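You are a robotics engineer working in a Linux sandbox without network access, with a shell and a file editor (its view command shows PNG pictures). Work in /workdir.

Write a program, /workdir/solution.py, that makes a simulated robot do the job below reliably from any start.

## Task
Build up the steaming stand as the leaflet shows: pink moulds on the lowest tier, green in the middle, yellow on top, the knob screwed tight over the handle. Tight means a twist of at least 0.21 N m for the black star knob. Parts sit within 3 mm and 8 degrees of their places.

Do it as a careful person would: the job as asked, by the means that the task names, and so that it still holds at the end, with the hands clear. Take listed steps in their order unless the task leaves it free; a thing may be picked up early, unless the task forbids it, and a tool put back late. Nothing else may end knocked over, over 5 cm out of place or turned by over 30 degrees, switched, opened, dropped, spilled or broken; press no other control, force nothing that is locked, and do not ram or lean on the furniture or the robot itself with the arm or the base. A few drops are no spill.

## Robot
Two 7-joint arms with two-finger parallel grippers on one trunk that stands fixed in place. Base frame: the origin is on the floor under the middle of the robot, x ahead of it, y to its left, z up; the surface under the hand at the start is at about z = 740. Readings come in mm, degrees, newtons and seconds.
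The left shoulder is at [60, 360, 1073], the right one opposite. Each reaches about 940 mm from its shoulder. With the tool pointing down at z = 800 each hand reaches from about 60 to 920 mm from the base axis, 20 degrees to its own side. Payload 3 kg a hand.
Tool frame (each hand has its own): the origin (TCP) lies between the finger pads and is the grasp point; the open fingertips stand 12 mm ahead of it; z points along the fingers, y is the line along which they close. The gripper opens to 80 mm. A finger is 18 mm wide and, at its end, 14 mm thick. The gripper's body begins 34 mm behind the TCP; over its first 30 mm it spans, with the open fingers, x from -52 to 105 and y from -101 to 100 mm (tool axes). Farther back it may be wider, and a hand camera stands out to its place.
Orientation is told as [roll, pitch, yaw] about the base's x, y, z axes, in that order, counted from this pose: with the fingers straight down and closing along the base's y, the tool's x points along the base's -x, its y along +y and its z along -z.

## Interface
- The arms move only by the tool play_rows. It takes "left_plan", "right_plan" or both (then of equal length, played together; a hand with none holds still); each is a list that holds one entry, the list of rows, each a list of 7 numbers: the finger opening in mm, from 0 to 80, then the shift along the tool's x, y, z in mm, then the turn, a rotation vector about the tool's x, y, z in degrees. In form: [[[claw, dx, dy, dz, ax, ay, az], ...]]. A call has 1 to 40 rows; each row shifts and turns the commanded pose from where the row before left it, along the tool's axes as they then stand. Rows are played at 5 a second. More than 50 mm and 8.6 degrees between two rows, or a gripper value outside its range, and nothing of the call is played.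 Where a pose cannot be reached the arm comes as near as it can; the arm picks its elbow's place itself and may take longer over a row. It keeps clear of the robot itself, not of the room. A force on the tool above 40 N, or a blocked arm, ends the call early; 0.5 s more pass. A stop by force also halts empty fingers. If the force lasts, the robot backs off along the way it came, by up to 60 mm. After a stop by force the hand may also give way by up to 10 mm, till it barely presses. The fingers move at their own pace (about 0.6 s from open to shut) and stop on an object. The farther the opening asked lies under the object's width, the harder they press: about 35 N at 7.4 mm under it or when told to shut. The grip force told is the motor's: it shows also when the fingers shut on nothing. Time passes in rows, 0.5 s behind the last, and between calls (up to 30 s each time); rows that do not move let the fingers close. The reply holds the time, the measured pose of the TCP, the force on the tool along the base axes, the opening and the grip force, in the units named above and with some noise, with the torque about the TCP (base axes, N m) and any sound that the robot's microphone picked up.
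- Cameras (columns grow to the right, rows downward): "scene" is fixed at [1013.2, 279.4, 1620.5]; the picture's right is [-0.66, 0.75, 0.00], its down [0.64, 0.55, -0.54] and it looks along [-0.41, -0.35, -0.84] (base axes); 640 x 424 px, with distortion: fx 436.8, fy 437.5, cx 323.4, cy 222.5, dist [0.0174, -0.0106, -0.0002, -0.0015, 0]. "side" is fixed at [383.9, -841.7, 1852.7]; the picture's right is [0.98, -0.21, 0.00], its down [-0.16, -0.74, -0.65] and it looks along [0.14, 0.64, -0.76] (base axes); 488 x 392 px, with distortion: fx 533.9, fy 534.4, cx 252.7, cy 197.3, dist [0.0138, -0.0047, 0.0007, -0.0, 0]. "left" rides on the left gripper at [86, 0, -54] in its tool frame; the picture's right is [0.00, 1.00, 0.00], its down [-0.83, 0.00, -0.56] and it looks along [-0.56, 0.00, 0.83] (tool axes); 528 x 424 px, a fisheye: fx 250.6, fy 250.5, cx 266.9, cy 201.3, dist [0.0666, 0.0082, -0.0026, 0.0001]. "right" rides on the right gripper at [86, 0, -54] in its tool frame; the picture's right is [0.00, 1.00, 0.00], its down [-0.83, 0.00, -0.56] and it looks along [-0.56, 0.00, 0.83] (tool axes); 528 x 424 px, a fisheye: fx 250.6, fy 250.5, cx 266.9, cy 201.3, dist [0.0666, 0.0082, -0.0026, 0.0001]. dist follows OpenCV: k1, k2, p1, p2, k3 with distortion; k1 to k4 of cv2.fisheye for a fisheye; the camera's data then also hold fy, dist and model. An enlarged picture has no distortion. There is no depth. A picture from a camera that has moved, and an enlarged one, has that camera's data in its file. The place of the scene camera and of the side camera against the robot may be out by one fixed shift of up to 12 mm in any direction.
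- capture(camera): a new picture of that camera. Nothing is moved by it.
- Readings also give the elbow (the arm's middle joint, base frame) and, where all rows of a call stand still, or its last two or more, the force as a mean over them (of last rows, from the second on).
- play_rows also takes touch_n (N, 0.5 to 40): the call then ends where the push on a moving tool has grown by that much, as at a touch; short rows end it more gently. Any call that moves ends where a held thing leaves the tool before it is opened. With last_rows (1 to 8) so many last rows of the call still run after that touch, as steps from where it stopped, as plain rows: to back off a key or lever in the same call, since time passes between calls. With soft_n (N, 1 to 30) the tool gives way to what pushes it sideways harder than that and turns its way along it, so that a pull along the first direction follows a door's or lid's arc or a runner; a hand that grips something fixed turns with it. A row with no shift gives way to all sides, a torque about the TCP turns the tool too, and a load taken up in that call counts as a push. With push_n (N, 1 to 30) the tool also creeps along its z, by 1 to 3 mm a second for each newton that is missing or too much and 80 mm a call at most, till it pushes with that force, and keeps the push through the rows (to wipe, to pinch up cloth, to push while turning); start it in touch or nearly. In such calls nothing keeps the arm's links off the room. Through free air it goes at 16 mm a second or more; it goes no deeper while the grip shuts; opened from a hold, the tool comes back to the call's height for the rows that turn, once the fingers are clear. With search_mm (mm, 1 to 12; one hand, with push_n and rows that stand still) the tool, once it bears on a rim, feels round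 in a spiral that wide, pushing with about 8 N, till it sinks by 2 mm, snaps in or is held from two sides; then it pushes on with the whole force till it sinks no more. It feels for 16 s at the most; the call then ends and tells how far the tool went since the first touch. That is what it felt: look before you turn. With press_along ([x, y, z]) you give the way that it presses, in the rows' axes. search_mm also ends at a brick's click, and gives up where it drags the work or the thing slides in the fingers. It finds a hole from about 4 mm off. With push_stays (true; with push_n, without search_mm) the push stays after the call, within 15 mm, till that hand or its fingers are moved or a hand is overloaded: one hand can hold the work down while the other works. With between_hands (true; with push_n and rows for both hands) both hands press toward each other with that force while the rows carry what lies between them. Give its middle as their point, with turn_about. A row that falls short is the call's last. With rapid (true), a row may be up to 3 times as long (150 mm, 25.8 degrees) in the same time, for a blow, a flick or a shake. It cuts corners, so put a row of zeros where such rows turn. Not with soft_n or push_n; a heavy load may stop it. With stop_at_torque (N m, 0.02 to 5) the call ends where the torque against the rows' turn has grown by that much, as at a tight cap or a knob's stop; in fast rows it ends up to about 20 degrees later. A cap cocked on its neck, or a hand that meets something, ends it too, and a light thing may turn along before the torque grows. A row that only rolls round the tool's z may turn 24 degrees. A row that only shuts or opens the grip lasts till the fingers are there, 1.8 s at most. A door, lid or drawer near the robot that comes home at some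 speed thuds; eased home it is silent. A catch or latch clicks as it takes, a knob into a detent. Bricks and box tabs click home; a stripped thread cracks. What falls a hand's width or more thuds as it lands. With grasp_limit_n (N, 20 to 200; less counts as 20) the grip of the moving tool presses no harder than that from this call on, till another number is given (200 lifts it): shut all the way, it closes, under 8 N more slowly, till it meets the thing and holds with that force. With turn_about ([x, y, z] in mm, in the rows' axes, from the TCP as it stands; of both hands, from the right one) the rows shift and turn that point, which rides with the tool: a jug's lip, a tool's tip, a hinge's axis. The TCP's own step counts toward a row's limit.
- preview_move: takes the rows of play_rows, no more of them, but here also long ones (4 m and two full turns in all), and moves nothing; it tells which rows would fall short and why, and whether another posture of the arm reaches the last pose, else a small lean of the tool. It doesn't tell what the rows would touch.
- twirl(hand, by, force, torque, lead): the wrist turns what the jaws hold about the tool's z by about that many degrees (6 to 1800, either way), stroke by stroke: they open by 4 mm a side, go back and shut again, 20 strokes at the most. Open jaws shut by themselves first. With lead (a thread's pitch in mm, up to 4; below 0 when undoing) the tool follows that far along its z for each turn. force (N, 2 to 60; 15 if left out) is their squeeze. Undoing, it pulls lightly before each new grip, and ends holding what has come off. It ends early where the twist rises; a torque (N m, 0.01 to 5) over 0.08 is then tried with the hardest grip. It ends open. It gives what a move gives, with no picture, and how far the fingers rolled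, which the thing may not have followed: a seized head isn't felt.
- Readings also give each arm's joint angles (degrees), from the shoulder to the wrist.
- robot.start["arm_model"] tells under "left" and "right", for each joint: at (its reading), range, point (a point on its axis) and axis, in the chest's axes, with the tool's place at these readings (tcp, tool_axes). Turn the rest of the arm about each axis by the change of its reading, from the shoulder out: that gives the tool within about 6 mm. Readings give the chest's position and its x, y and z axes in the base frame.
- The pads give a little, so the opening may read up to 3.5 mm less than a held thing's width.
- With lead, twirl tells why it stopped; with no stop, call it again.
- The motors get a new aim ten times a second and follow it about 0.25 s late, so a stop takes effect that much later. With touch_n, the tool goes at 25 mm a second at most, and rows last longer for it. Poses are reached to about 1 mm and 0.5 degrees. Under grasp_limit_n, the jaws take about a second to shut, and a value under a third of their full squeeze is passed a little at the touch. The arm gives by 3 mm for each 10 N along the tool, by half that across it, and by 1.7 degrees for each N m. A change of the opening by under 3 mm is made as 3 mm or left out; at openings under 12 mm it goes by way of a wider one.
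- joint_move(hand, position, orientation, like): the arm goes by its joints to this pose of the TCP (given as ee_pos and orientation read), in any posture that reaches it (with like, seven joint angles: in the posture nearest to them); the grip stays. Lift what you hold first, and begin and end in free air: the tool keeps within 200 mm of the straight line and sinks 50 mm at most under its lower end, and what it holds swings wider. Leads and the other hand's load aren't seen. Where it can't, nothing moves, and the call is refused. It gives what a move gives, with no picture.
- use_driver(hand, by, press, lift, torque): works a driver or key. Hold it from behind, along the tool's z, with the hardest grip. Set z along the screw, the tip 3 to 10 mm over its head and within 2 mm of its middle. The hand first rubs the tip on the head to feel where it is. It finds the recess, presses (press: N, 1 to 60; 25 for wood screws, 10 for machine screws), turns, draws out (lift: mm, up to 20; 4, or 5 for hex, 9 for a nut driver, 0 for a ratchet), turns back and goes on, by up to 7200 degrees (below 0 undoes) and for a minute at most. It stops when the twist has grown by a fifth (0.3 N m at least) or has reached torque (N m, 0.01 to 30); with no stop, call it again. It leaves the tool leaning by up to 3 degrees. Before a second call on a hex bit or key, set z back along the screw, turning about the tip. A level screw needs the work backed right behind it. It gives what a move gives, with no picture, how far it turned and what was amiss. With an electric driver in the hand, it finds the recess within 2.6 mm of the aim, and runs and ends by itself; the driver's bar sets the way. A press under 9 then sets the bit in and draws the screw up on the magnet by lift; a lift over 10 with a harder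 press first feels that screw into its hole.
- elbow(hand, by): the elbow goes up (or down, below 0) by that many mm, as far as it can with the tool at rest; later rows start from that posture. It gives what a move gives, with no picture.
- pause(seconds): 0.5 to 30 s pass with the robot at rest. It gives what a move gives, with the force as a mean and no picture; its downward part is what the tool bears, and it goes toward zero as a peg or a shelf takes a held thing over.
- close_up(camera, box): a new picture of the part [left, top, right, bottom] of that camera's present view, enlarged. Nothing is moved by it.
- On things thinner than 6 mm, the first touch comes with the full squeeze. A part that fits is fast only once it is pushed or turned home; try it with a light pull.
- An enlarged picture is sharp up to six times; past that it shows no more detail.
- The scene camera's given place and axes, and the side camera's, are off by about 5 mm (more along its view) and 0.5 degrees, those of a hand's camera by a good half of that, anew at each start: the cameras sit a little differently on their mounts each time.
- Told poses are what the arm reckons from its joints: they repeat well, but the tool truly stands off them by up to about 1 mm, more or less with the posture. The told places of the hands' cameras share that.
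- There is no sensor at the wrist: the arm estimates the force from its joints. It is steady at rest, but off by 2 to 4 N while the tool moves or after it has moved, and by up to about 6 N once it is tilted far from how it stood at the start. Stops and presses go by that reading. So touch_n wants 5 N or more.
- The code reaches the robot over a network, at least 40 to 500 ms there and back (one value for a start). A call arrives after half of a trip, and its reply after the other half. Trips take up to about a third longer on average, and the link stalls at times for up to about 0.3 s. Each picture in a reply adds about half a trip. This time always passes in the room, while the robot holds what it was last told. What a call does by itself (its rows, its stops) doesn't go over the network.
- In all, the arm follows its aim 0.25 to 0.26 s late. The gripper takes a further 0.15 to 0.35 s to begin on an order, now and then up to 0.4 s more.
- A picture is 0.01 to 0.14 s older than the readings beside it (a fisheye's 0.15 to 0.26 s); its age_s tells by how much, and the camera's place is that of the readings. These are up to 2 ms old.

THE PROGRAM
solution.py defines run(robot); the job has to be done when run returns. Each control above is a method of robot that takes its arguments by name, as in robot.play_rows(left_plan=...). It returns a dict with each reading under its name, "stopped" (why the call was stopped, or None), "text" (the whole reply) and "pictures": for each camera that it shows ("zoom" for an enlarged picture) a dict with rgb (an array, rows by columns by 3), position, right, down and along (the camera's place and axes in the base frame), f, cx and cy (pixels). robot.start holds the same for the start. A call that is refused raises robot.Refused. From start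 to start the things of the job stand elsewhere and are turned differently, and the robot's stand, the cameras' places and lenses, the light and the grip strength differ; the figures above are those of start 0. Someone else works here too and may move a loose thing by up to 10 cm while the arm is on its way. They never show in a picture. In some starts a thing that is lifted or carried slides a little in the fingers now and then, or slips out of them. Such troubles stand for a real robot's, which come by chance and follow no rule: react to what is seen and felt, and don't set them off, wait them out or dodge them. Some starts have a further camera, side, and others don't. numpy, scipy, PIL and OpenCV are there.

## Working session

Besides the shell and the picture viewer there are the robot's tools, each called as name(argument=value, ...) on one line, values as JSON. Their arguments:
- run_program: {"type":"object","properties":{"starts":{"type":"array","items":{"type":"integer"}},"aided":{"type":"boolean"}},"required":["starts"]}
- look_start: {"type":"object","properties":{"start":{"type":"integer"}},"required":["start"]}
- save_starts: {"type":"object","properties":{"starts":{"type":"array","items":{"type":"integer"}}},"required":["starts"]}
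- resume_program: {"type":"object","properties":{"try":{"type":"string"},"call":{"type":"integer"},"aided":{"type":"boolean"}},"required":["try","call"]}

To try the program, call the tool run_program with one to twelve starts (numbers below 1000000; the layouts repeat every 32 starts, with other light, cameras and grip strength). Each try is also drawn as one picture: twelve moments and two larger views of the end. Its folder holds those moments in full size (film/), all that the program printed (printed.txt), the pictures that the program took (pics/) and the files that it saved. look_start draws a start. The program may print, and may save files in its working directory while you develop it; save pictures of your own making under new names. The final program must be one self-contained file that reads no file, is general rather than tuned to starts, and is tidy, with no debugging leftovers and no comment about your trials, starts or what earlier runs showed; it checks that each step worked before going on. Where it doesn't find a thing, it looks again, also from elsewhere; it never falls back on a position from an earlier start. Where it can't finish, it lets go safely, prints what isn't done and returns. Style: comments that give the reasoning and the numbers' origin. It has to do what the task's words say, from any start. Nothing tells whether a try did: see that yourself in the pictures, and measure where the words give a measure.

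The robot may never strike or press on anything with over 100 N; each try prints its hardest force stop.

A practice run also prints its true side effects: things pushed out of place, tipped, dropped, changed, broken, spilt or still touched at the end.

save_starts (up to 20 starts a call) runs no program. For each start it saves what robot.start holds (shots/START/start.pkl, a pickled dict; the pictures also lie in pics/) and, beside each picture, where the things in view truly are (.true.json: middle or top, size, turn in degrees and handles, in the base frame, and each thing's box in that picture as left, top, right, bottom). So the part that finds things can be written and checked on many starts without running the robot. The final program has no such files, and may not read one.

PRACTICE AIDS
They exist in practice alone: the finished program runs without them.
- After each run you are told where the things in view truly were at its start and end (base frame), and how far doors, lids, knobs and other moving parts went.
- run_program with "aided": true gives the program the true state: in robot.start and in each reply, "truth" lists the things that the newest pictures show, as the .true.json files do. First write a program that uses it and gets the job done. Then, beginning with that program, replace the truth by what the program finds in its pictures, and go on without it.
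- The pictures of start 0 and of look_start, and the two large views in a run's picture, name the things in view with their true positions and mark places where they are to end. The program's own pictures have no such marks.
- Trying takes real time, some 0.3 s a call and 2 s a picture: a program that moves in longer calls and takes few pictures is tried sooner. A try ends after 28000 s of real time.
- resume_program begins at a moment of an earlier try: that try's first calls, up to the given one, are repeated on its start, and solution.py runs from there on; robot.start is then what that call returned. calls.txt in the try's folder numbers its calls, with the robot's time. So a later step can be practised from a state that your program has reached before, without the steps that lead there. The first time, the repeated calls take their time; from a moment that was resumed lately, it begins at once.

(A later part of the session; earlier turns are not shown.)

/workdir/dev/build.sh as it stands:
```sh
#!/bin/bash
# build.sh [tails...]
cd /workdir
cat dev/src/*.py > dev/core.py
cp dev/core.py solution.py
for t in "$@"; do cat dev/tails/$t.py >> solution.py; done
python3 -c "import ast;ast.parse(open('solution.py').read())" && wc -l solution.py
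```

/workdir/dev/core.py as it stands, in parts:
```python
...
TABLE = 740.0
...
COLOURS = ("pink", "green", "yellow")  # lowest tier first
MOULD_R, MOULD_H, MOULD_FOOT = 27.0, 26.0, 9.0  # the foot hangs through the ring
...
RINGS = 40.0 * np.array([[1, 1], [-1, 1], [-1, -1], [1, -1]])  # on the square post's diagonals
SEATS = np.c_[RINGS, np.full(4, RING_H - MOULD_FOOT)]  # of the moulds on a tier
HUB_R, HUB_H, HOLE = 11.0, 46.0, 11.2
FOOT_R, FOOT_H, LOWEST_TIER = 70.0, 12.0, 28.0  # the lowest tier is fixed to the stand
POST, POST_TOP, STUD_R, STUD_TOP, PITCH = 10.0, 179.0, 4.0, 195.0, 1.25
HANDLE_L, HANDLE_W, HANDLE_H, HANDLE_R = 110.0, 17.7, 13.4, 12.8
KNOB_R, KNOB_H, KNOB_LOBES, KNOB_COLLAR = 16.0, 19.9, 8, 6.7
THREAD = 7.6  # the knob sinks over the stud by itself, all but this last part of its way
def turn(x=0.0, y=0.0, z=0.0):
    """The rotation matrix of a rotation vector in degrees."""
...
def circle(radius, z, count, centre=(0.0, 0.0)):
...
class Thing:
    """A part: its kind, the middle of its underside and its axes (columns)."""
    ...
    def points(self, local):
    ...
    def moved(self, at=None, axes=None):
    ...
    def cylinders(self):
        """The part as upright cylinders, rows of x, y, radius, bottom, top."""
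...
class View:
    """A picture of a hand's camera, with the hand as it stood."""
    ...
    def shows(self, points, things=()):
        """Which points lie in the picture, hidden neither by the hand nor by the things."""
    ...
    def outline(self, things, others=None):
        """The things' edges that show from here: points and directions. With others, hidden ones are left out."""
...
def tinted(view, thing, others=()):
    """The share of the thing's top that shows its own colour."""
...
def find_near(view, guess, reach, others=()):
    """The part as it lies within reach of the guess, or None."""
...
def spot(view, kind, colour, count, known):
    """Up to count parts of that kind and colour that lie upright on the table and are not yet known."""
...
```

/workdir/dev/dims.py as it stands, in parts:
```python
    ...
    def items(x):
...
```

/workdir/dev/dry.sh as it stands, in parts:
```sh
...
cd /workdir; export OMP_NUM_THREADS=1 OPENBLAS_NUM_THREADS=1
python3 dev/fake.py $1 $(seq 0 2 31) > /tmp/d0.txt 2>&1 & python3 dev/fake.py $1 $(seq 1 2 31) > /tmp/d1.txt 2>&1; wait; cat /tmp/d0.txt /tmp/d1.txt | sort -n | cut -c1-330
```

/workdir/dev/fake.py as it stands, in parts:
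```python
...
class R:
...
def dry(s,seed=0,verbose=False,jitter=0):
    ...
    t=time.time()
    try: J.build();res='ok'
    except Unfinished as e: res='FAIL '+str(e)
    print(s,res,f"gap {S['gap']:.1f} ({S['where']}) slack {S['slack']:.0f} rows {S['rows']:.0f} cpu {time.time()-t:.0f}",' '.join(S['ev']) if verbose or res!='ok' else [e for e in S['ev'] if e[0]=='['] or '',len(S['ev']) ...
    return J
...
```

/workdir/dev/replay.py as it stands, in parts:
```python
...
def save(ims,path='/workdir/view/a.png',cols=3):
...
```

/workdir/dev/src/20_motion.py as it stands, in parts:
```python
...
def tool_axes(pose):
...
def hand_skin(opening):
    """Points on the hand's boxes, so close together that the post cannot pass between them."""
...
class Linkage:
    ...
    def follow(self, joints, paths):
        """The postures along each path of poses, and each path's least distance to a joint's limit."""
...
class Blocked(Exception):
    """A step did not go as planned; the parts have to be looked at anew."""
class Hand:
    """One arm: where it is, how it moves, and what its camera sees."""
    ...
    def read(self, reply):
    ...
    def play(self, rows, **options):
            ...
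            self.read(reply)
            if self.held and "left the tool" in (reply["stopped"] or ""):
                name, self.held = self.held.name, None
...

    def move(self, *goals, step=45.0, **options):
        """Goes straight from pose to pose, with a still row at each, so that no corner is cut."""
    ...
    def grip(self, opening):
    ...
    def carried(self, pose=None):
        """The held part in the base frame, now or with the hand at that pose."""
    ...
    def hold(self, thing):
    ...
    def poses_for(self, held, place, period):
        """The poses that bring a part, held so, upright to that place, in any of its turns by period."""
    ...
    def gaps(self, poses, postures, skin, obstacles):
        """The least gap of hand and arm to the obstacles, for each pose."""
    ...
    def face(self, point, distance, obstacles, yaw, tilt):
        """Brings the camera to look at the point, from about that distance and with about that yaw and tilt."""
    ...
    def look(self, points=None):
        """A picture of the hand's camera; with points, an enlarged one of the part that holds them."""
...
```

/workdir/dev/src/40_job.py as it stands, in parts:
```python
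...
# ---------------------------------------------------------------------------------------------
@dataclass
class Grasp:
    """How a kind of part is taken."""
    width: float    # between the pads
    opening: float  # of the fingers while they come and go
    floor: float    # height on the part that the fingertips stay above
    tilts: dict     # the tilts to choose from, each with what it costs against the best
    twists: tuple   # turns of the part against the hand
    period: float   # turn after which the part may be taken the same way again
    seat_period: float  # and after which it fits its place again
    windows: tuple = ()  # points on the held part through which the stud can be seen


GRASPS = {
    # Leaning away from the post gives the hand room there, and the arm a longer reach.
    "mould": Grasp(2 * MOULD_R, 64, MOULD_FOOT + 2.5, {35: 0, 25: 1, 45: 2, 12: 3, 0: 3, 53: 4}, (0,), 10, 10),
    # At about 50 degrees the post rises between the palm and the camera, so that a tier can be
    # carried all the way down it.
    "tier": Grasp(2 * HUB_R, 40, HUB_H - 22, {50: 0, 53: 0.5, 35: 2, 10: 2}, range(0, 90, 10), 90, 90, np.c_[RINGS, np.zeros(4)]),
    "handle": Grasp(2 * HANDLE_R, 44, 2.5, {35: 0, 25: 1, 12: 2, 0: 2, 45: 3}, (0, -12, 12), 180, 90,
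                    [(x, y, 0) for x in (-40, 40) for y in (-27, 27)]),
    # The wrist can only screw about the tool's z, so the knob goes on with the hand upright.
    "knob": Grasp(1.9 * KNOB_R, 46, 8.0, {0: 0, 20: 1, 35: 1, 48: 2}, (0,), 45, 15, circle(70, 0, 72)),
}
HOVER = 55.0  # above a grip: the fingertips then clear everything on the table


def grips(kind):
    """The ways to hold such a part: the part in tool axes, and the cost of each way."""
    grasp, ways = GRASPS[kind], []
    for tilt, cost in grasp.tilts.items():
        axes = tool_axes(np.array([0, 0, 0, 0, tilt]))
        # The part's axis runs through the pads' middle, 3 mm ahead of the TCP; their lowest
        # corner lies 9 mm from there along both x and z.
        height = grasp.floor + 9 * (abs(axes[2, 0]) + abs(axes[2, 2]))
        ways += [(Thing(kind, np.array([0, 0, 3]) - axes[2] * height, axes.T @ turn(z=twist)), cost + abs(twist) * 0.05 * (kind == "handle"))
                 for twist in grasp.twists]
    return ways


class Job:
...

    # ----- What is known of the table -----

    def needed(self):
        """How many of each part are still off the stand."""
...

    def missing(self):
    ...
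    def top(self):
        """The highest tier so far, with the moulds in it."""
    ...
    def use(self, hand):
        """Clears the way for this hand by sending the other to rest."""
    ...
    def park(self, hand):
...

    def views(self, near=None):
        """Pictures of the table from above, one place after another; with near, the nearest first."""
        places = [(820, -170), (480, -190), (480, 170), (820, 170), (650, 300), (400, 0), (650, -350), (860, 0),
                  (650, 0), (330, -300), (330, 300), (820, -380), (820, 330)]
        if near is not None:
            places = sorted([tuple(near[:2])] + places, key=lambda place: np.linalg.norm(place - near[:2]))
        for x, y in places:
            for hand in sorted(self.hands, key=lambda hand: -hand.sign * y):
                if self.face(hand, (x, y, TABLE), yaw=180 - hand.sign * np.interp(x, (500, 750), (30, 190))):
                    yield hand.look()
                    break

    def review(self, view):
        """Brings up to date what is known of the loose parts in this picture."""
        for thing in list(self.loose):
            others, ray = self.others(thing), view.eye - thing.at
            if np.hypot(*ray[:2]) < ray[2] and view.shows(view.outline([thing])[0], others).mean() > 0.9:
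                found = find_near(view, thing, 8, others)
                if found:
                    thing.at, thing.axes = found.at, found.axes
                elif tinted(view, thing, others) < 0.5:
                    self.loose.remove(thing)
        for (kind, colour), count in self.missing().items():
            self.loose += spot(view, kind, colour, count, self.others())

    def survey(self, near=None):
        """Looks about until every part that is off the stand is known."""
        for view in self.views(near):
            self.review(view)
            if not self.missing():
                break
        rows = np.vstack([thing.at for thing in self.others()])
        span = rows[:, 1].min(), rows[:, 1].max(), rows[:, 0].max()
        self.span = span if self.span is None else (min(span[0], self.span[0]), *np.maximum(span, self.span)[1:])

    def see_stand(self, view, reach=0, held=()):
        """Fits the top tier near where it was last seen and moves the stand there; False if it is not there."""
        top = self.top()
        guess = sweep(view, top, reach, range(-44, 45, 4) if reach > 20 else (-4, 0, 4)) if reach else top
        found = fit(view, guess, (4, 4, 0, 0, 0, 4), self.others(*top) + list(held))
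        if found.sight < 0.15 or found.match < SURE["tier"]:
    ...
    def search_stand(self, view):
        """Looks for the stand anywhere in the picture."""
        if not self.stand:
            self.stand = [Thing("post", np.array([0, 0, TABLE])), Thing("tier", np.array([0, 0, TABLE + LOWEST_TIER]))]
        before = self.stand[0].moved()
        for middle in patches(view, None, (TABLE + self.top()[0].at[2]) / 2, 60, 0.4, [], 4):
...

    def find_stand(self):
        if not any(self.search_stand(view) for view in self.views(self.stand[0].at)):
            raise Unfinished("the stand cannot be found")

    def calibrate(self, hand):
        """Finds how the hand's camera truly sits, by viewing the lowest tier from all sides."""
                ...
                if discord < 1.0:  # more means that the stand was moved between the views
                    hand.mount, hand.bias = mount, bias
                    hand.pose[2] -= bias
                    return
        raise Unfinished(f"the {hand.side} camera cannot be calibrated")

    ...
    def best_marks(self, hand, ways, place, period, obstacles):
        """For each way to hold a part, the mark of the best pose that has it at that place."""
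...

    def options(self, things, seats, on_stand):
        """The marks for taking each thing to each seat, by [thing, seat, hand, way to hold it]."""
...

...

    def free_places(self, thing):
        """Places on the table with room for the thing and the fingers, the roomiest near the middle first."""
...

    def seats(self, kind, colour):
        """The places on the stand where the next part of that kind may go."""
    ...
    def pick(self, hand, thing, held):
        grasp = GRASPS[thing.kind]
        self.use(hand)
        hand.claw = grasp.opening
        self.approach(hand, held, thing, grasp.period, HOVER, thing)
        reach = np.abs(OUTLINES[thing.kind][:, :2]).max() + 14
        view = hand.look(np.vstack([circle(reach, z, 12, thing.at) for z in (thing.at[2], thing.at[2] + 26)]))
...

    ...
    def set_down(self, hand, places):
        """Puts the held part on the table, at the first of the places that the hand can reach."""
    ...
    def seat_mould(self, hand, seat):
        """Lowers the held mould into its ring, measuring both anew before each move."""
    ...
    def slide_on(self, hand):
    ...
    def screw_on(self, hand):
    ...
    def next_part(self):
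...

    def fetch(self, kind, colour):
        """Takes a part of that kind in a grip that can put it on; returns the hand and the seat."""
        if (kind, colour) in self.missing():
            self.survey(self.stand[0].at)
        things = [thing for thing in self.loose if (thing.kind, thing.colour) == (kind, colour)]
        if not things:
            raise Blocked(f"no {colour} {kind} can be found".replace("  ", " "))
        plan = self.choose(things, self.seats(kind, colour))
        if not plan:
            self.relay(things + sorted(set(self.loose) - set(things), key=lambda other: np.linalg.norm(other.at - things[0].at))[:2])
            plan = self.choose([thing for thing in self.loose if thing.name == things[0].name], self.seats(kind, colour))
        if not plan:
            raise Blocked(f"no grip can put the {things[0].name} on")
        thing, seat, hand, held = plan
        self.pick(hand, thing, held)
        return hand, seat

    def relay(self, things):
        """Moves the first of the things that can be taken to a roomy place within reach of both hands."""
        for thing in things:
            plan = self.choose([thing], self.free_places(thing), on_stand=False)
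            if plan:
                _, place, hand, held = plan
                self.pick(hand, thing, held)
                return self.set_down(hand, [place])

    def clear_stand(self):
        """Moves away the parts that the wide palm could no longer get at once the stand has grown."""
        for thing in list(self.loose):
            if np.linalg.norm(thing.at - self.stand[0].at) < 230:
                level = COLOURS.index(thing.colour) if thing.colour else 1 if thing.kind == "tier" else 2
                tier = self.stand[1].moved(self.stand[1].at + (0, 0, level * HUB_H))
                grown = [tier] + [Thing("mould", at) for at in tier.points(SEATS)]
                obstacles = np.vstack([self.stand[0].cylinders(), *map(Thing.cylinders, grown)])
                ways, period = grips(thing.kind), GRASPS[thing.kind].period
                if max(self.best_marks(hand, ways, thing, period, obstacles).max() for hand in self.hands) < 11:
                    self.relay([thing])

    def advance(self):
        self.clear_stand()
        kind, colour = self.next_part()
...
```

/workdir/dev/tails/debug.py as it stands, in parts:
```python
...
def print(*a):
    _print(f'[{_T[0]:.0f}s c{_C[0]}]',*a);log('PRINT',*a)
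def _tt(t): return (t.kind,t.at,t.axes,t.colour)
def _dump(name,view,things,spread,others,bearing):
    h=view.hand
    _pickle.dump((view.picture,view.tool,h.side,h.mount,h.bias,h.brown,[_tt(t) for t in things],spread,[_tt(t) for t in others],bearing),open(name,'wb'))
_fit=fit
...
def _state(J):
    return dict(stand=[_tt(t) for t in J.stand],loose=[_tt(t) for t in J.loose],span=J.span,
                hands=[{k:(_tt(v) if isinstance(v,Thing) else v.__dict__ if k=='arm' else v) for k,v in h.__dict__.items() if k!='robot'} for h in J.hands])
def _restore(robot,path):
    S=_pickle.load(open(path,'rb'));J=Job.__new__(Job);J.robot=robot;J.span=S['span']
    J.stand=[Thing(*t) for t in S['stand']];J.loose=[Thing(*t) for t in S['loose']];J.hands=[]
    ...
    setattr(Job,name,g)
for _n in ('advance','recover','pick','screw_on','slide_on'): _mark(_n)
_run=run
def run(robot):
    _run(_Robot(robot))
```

```bash
cd /workdir; python3 - <<'E'
p='dev/src/40_job.py';s=open(p).read()

a=s.index("@dataclass\nclass Grasp:");b=s.index("    # ----- What is known of the table -----")
s=s[:a]+'''@dataclass
class Grasp:
    """How a kind of part is taken."""
    width: float        # between the pads
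    opening: float      # of the fingers while they come and go
    floor: float        # height on the part that the fingertips stay above
    tilts: dict         # the tilts to choose from, each with what it costs against the best
    twists: tuple       # turns of the part against the hand
    period: float       # turn after which the part may be taken the same way again
    seat_period: float  # and after which it fits its place again
    windows: tuple = ()       # points on the held part through which the stud can be seen
    rough_twists: tuple = ()  # further turns, which the shutting fingers undo in part


GRASPS = {
    # Leaning away from the post gives the hand room there, and the arm a longer reach.
    "mould": Grasp(2 * MOULD_R, 64, MOULD_FOOT + 2.5, {35: 0, 25: 1, 45: 2, 12: 3, 0: 3, 53: 4}, (0,), 10, 10),
    # At about 50 degrees the post rises between the palm and the camera, so that a tier can be
    # carried all the way down it.
    "tier": Grasp(2 * HUB_R, 40, HUB_H - 22, {50: 0, 53: 0.5, 35: 2, 10: 2}, tuple(range(0, 90, 10)), 90, 90,
                  np.c_[RINGS, np.zeros(4)]),
    "handle": Grasp(2 * HANDLE_R, 56, 2.5, {35: 0, 25: 1, 12: 2, 0: 2, 45: 3}, (0, -12, 12), 180, 90,
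                    [(x, y, 0) for x in (-40, 40) for y in (-27, 27)], (-30, 30, -45, 45)),
    # The wrist can only screw about the tool's z, so the knob goes on with the hand upright.
    # With a lobe toward each pad the knob lies firmest between them.
    "knob": Grasp(1.9 * KNOB_R, 46, 8.0, {0: 0}, (0,), 45, 15, circle(70, 0, 72)),
}
HOVER = 55.0  # above a grip: the fingertips then clear everything on the table
TOUCH = 7.0   # the force reading wanders by up to 4 N on the move
TIGHT = 0.26  # N m: the 0.21 that is asked for, and the 0.05 that its measurement may be off
PATIENCE = 6  # setbacks in a row before the job is given up


def grips(kind, rough=False):
    """The ways to hold such a part: the part in tool axes, and the cost of each way.

    Rough ways only serve to move it about on the table: with any tilt, askew, or 7 mm short of
    the pads' middle, which lengthens the arm's reach by as much.
    """
    grasp, ways = GRASPS[kind], []
    for tilt, cost in ({20: 2, 35: 2, 48: 2, **grasp.tilts} if rough else grasp.tilts).items():
        axes = tool_axes(np.array([0, 0, 0, 0, tilt]))
        # The part's axis runs through the pads' middle, 3 mm ahead of the TCP; their lowest
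        # corner lies 9 mm from there along both x and z.
        height = grasp.floor + 9 * (abs(axes[2, 0]) + abs(axes[2, 2]))
        for twist in grasp.twists + grasp.rough_twists * rough:
            for short in (0, 7) if rough and tilt > 40 else (0,):
                held = Thing(kind, (0, 0, 3) + axes.T @ (short, 0, -height), axes.T @ turn(z=twist))
                ways.append((held, cost + 0.5 * short + 0.05 * abs(twist) * (kind == "handle")))
    return ways


class Job:
    def __init__(self, robot):
        self.robot = robot
        self.hands = [Hand(robot, "right"), Hand(robot, "left")]
        # The post with its foot, its fixed tier, then each part as it is put on. Until the stand
        # is found, they are kept at the origin.
        self.stand = [Thing("post", np.array([0, 0, TABLE])), Thing("tier", np.array([0, 0, TABLE + LOWEST_TIER]))]
        self.loose = []     # the parts that lie about
        self.span = None    # of the parts on the table: least y, greatest y, greatest x
        self.tried = []     # the grips that were chosen since a part last went on: side and held part
        self.setbacks = 0   # since then

'''+s[b:]

a=s.index("    def views(self, near=None):");b=s.index("    def survey(self")
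s=s[:a]+'''    def views(self, near=None):
        """Pictures of the table from above, one place after another; with near, the nearest first."""
        places = [(820, -170), (480, -190), (480, 170), (820, 170), (650, 300), (400, 0), (650, -350), (860, 0),
                  (650, 0), (330, -300), (330, 300), (820, -380), (820, 330)]
        if near is not None:
            places = sorted([tuple(near[:2])] + places, key=lambda place: np.linalg.norm(place - near[:2]))
        # Each further search looks from a little elsewhere, and from another side.
        aside = turn(z=137 * self.setbacks) @ (50 * (self.setbacks > 1), 0, 0)
        for x, y in places:
            for hand in sorted(self.hands, key=lambda hand: -hand.sign * y):
                yaw = 180 - hand.sign * np.interp(x, (500, 750), (30, 190)) + aside[1]
                if self.face(hand, aside + (x, y, TABLE), yaw=yaw):
                    yield hand.look()
                    break

    def review(self, view):
        """Brings up to date what is known of the loose parts in this picture."""
        for thing in list(self.loose):
            others, ray = self.others(thing), view.eye - thing.at
            if np.hypot(*ray[:2]) < ray[2] and view.shows(view.outline([thing])[0], others).mean() > 0.9:
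                found = find_near(view, thing, 8, others)
                if found:
                    thing.at, thing.axes = found.at, found.axes
                elif tinted(view, thing, others) < 0.5:
                    self.loose.remove(thing)
        if self.setbacks:
            self.recount(view)
        for (kind, colour), count in self.missing().items():
            self.loose += spot(view, kind, colour, count, self.others())

    def recount(self, view):
        """Looks for the next part on the stand itself, where a step that went wrong may have left it."""
        kind, colour = self.next_part()
        ray = view.eye - self.top()[0].at
        if (kind, colour) not in self.missing() or np.hypot(*ray[:2]) > 0.8 * ray[2]:
            return
        view = view.hand.look(np.vstack([circle(95, self.top()[0].at[2], 12, self.stand[0].at),
                                         self.stand[0].points([[0, 0, STUD_TOP + 30]])]))
        for seat in self.seats(kind, colour):
            # A tier or the handle may also hang on the post's shoulder, the knob anywhere on its thread.
            heights = {"mould": [], "knob": [4, THREAD]}.get(kind, [TABLE + POST_TOP - seat.at[2]])
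            for height in [0, *heights]:
                found = find_near(view, seat.moved(seat.at + (0, 0, height)), 4, self.others())
                if found and np.hypot(*(found.at - seat.at)[:2]) < 2.8:
                    (self.loose if height or kind == "knob" else self.stand).append(found)
                    return

'''+s[b:]

s=s.replace('''        if not self.stand:
            self.stand = [Thing("post", np.array([0, 0, TABLE])), Thing("tier", np.array([0, 0, TABLE + LOWEST_TIER]))]
''','')
s=s.replace('''        if not any(self.search_stand(view) for view in self.views(self.stand[0].at)):
            raise Unfinished("the stand cannot be found")
''','''        for view in self.views(self.stand[0].at if self.stand[0].at[0] else None):
            if self.search_stand(view):
                return self.review(view) if self.span else None
            if self.span:  # a tier that is not yet counted may hide the one under it
                self.recount(view)
        raise Blocked("the stand cannot be found")
''')
s=s.replace('''                    hand.mount, hand.bias = mount, bias
                    hand.pose[2] -= bias
                    return
        raise Unfinished(f"the''','''                    hand.mount, hand.bias = mount, bias
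                    hand.pose[2] -= bias
                    return
        raise Blocked(f"the''')

a=s.index("    def options(self");b=s.index("    def free_places")
s=s[:a]+'''    def options(self, things, seats, ways):
        """The marks for taking each thing to each seat, by [thing, seat, hand, way to hold it]."""
        grasp = GRASPS[things[0].kind]
        takes = np.array([[self.best_marks(hand, ways, thing, grasp.period, self.obstacles(thing))
                           for hand in self.hands] for thing in things])[:, None]
        puts = np.array([[self.best_marks(hand, ways, seat, grasp.seat_period, self.obstacles())
                          for hand in self.hands] for seat in seats])[None]
        # After a setback the same hand with the same tilt is a worse bet.
        tries = np.array([[sum(side == hand.side and np.allclose(old.axes[:, 2], held.axes[:, 2])
                               for side, old in self.tried) for held, _ in ways] for hand in self.hands])
        return np.minimum(takes, puts) + 0.2 * (takes + puts) - [cost for _, cost in ways] - 3 * tries

    def choose(self, things, seats, rough=False):
        """The next thing, seat, hand and grip, such that the other things can still reach the other seats."""
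        if not seats:
            return None
        ways = grips(things[0].kind, rough)
        marks = self.options(things, seats, ways)
        best = marks.max((2, 3)).clip(-100)
        pairs = [pair for pair in zip(*linear_sum_assignment(-best)) if best[pair] > -100]
        if not pairs:
            return None
        # The hardest pair goes first, while the tier is still empty around its seat.
        pair = min(pairs, key=lambda pair: best[pair])
        hand, way = np.unravel_index(marks[pair].argmax(), marks[pair].shape)
        return things[pair[0]], seats[pair[1]], self.hands[hand], ways[way][0]

'''+s[b:]
s=s.replace('''        grasp = GRASPS[thing.kind]
        self.use(hand)
        hand.claw = grasp.opening
''','''        grasp = GRASPS[thing.kind]
        self.tried.append((hand.side, held))
        self.use(hand)
        hand.claw = grasp.opening
''')

a=s.index("    def fetch(self")
s=s[:a]+'''    def fetch(self, kind, colour):
        """Takes a part of that kind in a grip that can put it on; returns the hand and the seat."""
        things = [thing for thing in self.loose if (thing.kind, thing.colour) == (kind, colour)]
        if not things:
            raise Blocked(f"no {Thing(kind, np.zeros(3), colour=colour).name} can be found")
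        plan = self.choose(things, self.seats(kind, colour))
        if not plan:
            # Bring the part to a better place or, failing that, a neighbour that is in the way.
            nearest = sorted(self.loose, key=lambda other: np.linalg.norm(other.at - things[0].at))[1:3]
            any(self.relay(thing) for thing in things + nearest)
            things = [thing for thing in self.loose if thing.name == things[0].name]
            plan = self.choose(things, self.seats(kind, colour))
        if not plan:
            raise Blocked(f"no grip can put the {things[0].name} on")
        thing, seat, hand, held = plan
        self.pick(hand, thing, held)
        return hand, seat

    def relay(self, thing):
        """Moves the thing to a roomy place within reach of both hands; False if it cannot be taken."""
        plan = self.choose([thing], self.free_places(thing), rough=True)
        if plan:
            _, place, hand, held = plan
            self.pick(hand, thing, held)
            self.set_down(hand, [place])
            self.tried.pop()
        return bool(plan)

    def clear_stand(self):
        """Moves away the parts that the wide palm could no longer get at once the stand has grown."""
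        for thing in list(self.loose):
            if STUD_R < np.hypot(*(thing.at - self.stand[0].at)[:2]) < 230:
                level = COLOURS.index(thing.colour) if thing.colour else 1 if thing.kind == "tier" else 2
                tier = self.stand[1].moved(self.stand[1].at + (0, 0, level * HUB_H))
                grown = [tier] + [Thing("mould", at) for at in tier.points(SEATS)]
                obstacles = np.vstack([self.stand[0].cylinders(), *map(Thing.cylinders, grown)])
                ways, period = grips(thing.kind), GRASPS[thing.kind].period
                if max(self.best_marks(hand, ways, thing, period, obstacles).max() for hand in self.hands) < 11:
                    self.relay(thing)

    def advance(self):
        """Puts the next part on."""
        self.clear_stand()
        kind, colour = self.next_part()
        hand, seat = self.fetch(kind, colour)
        if kind == "mould":
            self.seat_mould(hand, seat)
        elif kind == "knob":
            self.screw_on(hand)
        else:
            self.slide_on(hand)

    def free_hands(self):
        """Lifts the hands above the post, and puts down what they hold."""
        for hand in self.hands:
            if not hand.held and hand.claw == 0:
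                hand.grip(min(hand.width + 16, 80))
            if hand.pose[2] < TABLE + STUD_TOP + 50:
                hand.move(np.r_[hand.pose[:2], TABLE + STUD_TOP + 60, hand.pose[3:]])
            if hand.held:
                self.set_down(hand, self.free_places(hand.carried()))
            hand.claw = 80.0

    def take_stock(self):
        """Finds the stand and every part that is not yet on it."""
        if self.setbacks or not any(self.search_stand(View(hand.lens, hand)) for hand in self.hands):
            self.find_stand()
        for hand in self.hands[::-1]:
            if not hand.mount.any():
                self.calibrate(hand)
        self.survey(self.stand[0].at if self.span else None)

    def build(self):
        """Puts on part after part; returns what stopped it for good, or None when all are on."""
        while self.needed()["knob", ""]:
            try:
                if self.setbacks:
                    self.free_hands()
                if self.setbacks or not self.span:
                    self.take_stock()
                self.advance()
                self.setbacks, self.tried = 0, []
            except (Blocked, self.robot.Refused) as reason:
                print(f"Setback: {reason}.")
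                self.setbacks += 1
                if self.setbacks > PATIENCE:
                    return reason
        return None

    def leave(self):
        """Takes both hands, empty, clear of the stand."""
        for _ in range(2):
            try:
                self.free_hands()
                for hand in self.hands:
                    self.park(hand)
                return
            except (Blocked, self.robot.Refused) as reason:
                print(f"Setback: {reason}.")


def log(*a):
    pass


def run(robot):
    job = Job(robot)
    reason = job.build()
    job.leave()
    if reason:
        left = ", ".join(f"{count} x {colour} {kind}".replace("  ", " ")
                         for (kind, colour), count in job.needed().items() if count)
        print(f"Not done, because {reason}. Still to go on: {left}.")
    else:
        print("Done: all parts are on the stand, and the knob is tight.")
'''
open(p,'w').write(s)

p='dev/src/20_motion.py';s=open(p).read()
s=s.replace('''            if self.held and "left the tool" in (reply["stopped"] or ""):''','''            # No part is thinner than 17 mm.
            if self.held and ("left the tool" in (reply["stopped"] or "") or self.width < 10):''')
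open(p,'w').write(s)

p='dev/tails/debug.py';s=open(p).read()
s=s.replace("span=J.span,\n","span=J.span,setbacks=J.setbacks,\n").replace("J.span=S['span']","J.span=S['span'];J.setbacks=S.get('setbacks',0);J.tried=[]")
s=s.replace("('advance','recover','pick','screw_on','slide_on')","('advance','free_hands','pick','screw_on','slide_on','relay')")
s=s.replace('''    _print(f'[{_T[0]:.0f}s c{_C[0]}]',*a);log('PRINT',*a)''','''    _print(f'[{_T[0]:.0f}s c{_C[0]}]',*a);log('PRINT',*a)
    if _R and 'truth' in _R[0].start:
        r=_R[0]._r.capture(camera='scene');_C[0]+=1;_Image.fromarray(r['pictures']['scene']['rgb']).save(f'setback{_C[0]}.png')
        log('TRUTH','; '.join(f"{x['name'].replace(' nest mould','')} {[int(v) for v in x['centre']]} t{x.get('tilt')}" for x in r['truth']))
_R=[]''')
s=s.replace("    _run(_Robot(robot))","    _R.append(_Robot(robot));_run(_R[0])")
open(p,'w').write(s)

p='dev/fake.py';s=open(p).read()
s=s.replace('''    try: J.build();res='ok'
    except Unfinished as e: res='FAIL '+str(e)
''','''    Job.take_stock=lambda *a:None
    e=J.build();J.leave();res='FAIL '+str(e) if e else 'ok'
''')
open(p,'w').write(s)
E
dev/build.sh debug; python3 dev/fake.py 0 27 4 2>&1 | cut -c1-700
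```

```text
1516 solution.py
27 ok gap 1.5 (yellow mould) slack 8 rows 851 cpu 16 tL50 pL25 pR35 pL35 pL53 tL50 gL25 gL35 gR35 gR35 tR50 yL35 yR35 yR35 yR0 hL35 kR0 17
4 FAIL no grip can put the handle on gap 1.4 (yellow mould) slack 8 rows 926 cpu 38 pR35 pR35 pL35 pL53 tL50 gR35 gR35 gL35 gL45 tR53 yR25 yR0 yR35 yL35 kL0 [no grip can put the handle on.] kL0 [no grip can put the handle on.] kL0 [no grip can put the handle on.] kL0 [no grip can put the handle on.] kL0 [no grip can put the handle on.] kL0 [no grip can put the handle on.] kL0 [no grip can put the handle on.] 28
```

```bash
cd /workdir; cat > /tmp/p.py <<'E'
import sys;sys.path.insert(0,'/workdir/dev')
from fake import *
np.set_printoptions(suppress=True,precision=0,linewidth=200)
r=R();r.start=pickle.load(open(f'/workdir/shots/4/start.pkl','rb'))
J=Job(r);W=truth(4)
J.stand=[t for t in W if t.kind=='post']+[t for t in W if t.kind=='tier' and t.at[2]>745]
J.loose=[t for t in W if t not in J.stand];J.span=(-353,168,892)
print([(t.name,t.at[:2]) for t in W])
th=[t for t in W if t.kind=='handle'][0];ways=grips('handle',True)
for h in J.hands:
  for held,c in ways:
    P=h.poses_for(held,th,180)
    paths=np.linspace(h.home,P,13,axis=1)[:,1:]
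    post,sl=h.arm.follow(h.arm.home,paths)
    k=np.argmax(sl)
    if sl[k]>0:
        g=[h.gaps(P[k:k+1],post[k:k+1,-1],hand_skin(56),t.cylinders())[0] for t in J.others(th)]
        print(h.side,P[k],round(sl[k]),post[k,-1],[(t.name,round(x)) for t,x in zip(J.others(th),g) if x<6])
print(J.free_places(th))
E
python3 /tmp/p.py
```

```text
[('post', array([706., -80.])), ('tier', array([706., -80.])), ('pink mould', array([540.,  56.])), ('pink mould', array([ 654., -336.])), ('pink mould', array([689., 168.])), ('pink mould', array([ 476., -147.])), ('tier', array([832.,  97.])), ('green mould', array([447.,  53.])), ('green mould', array([ 821., -353.])), ('green mould', array([ 467., -249.])), ('green mould', array([648.,  54.])), ('tier', array([ 892., -195.])), ('yellow mould', array([592., 144.])), ('yellow mould', array([ 623., -208.])), ('yellow mould', array([ 747., -215.])), ('yellow mould', array([495., -38.])), ('handle', array([851., -52.]))]
right [850. -52. 757. 354.  20.] 2 [  16.   83.   18.   37.  -35.   47. -137.] [('post', -45)]
right [850. -52. 757. 366.  20.] 7 [  12.   81.   22.   42.  -36.   43. -150.] [('post', -49)]
right [850. -52. 757. 384.  20.] 9 [   8.   81.   28.   44.  -36.   41. -172.] [('post', -47)]
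right [850. -53. 757. 399.  20.] 7 [   6.   83.   34.   42.  -34.   43. -191.] [('post', -42)]
right [849. -52. 757. 354.  35.] 20 [  16.   74.   10.   55.  -54.   27. -114.] [('post', -28), ('tier', 4)]
right [849. -52. 757. 366.  35.] 22 [  11.   74.   15.   57.  -54.   21. -128.] [('post', -37), ('tier', 2)]
right [849. -51. 757. 342.  35.] 14 [  20.   76.    7.   49.  -52.   36. -105.] [('post', -50), ('tier', 2)]
right [849. -53. 757. 384.  35.] 20 [   3.   77.   27.   59.  -51.   17. -157.] [('post', -22)]
right [850. -53. 757. 399.  35.] 17 [  -4.   82.   40.   58.  -48.   20. -184.] [('post', -4)]
right [849. -52. 757. 354.  48.] 22 [ 22.  73.  -2.  57. -74.  19. -87.] [('post', -20), ('tier', -5)]
right [842. -51. 757. 354.  48.] 22 [ 22.  72.  -3.  60. -76.  19. -84.] [('post', -19), ('tier', -12)]
right [849. -52. 757. 366.  48.] 12 [ 18.  74.  -0.  56. -77.   9. -95.] [('post', -46), ('tier', -8)]
right [842. -53. 757. 366.  48.] 11 [ 19.  73.  -2.  59. -80.   8. -90.] [('post', -47), ('tier', -13)]
right [849. -51. 757. 342.  48.] 19 [ 24.  74.  -2.  54. -68.  31. -83.] [('post', -42), ('tier', -8)]
right [842. -49. 757. 342.  48.] 21 [ 25.  73.  -2.  56. -69.  31. -81.] [('post', -38), ('tier', -13)]
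right [844. -47. 757. 324.  48.] 2 [ 28.  83.  -1.  37. -57.  52. -81.] [('post', -10), ('tier', -6)]
right [850. -52. 757. 354.  25.] 11 [  15.   78.   16.   46.  -41.   39. -130.] [('post', -42)]
right [850. -52. 757. 366.  25.] 15 [  11.   77.   20.   50.  -42.   34. -144.] [('post', -36)]
right [850. -52. 757. 342.  25.] 3 [  18.   81.   13.   38.  -40.   46. -120.] [('post', -58)]
right [850. -53. 757. 384.  25.] 17 [   6.   79.   28.   52.  -40.   32. -167.] [('post', -30)]
right [850. -53. 757. 399.  25.] 15 [   2.   81.   36.   50.  -38.   34. -189.] [('post', -29)]
right [849. -52. 757. 354.  45.] 22 [ 20.  73.   1.  57. -69.  20. -94.] [('post', -21), ('tier', -5)]
right [842. -51. 757. 354.  45.] 23 [ 21.  72.   0.  60. -71.  20. -91.] [('post', -19), ('tier', -9)]
right [849. -52. 757. 366.  45.] 14 [  16.   74.    4.   58.  -71.   11. -104.] [('post', -52), ('tier', -8)]
right [842. -53. 757. 366.  45.] 13 [  16.   72.    2.   60.  -73.   10. -101.] [('post', -47), ('tier', -9)]
right [849. -51. 757. 342.  45.] 18 [ 23.  75.   0.  53. -64.  32. -88.] [('post', -43), ('tier', -8)]
right [842. -49. 757. 342.  45.] 21 [ 24.  73.   0.  56. -65.  31. -86.] [('post', -39), ('tier', -9)]
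right [844. -47. 757. 324.  45.] 1 [ 28.  83.   0.  36. -54.  52. -84.] [('post', -15), ('tier', -4)]
[Thing(kind='handle', at=array([360., -60., 740.]), axes=array([[1., 0., 0.],
       [0., 1., 0.],
       [0., 0., 1.]]), colour=''), Thing(kind='handle', at=array([360., 160., 740.]), axes=array([[1., 0., 0.],
       [0., 1., 0.],
       [0., 0., 1.]]), colour=''), Thing(kind='handle', at=array([460., 180., 740.]), axes=array([[1., 0., 0.],
       [0., 1., 0.],
       [0., 0., 1.]]), colour=''), Thing(kind='handle', at=array([ 360., -180.,  740.]), axes=array([[1., 0., 0.],
       [0., 1., 0.],
       [0., 0., 1.]]), colour=''), Thing(kind='handle', at=array([ 360., -300.,  740.]), axes=array([[1., 0., 0.],
       [0., 1., 0.],
       [0., 0., 1.]]), colour='')]
```

```bash
cd /workdir; ls; ls dev dev/src dev/tails; wc -l dev/src/*.py solution.py; cat dev/build.sh; ls runs | tail -5
```

```text
dev
pics
runs
shots
solution.py
start0
view
dev:
ba.py
ba2.pkl
ba2.py
build.sh
core.py
det.pkl
dims.py
dry.sh
fake.py
hand.py
kin.py
lib0.py
meas.py
meas2.py
mont.py
mounts.pkl
replay.py
sheet.py
src
t_arm.py
t_cal.py
t_col.py
t_cov.py
t_det.py
t_plan.py
tails
util.py

dev/src:
10_parts.py
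20_motion.py
30_vision.py
40_job.py

dev/tails:
debug.py
gather.py
t2.py
t3.py
    92 dev/src/10_parts.py
   337 dev/src/20_motion.py
   394 dev/src/30_vision.py
   605 dev/src/40_job.py
  1516 solution.py
  2944 total
#!/bin/bash
# build.sh [tails...]
cd /workdir
cat dev/src/*.py > dev/core.py
cp dev/core.py solution.py
for t in "$@"; do cat dev/tails/$t.py >> solution.py; done
python3 -c "import ast;ast.parse(open('solution.py').read())" && wc -l solution.py
020_start1
021_start1
022_start1
023_start1
024_start1
```

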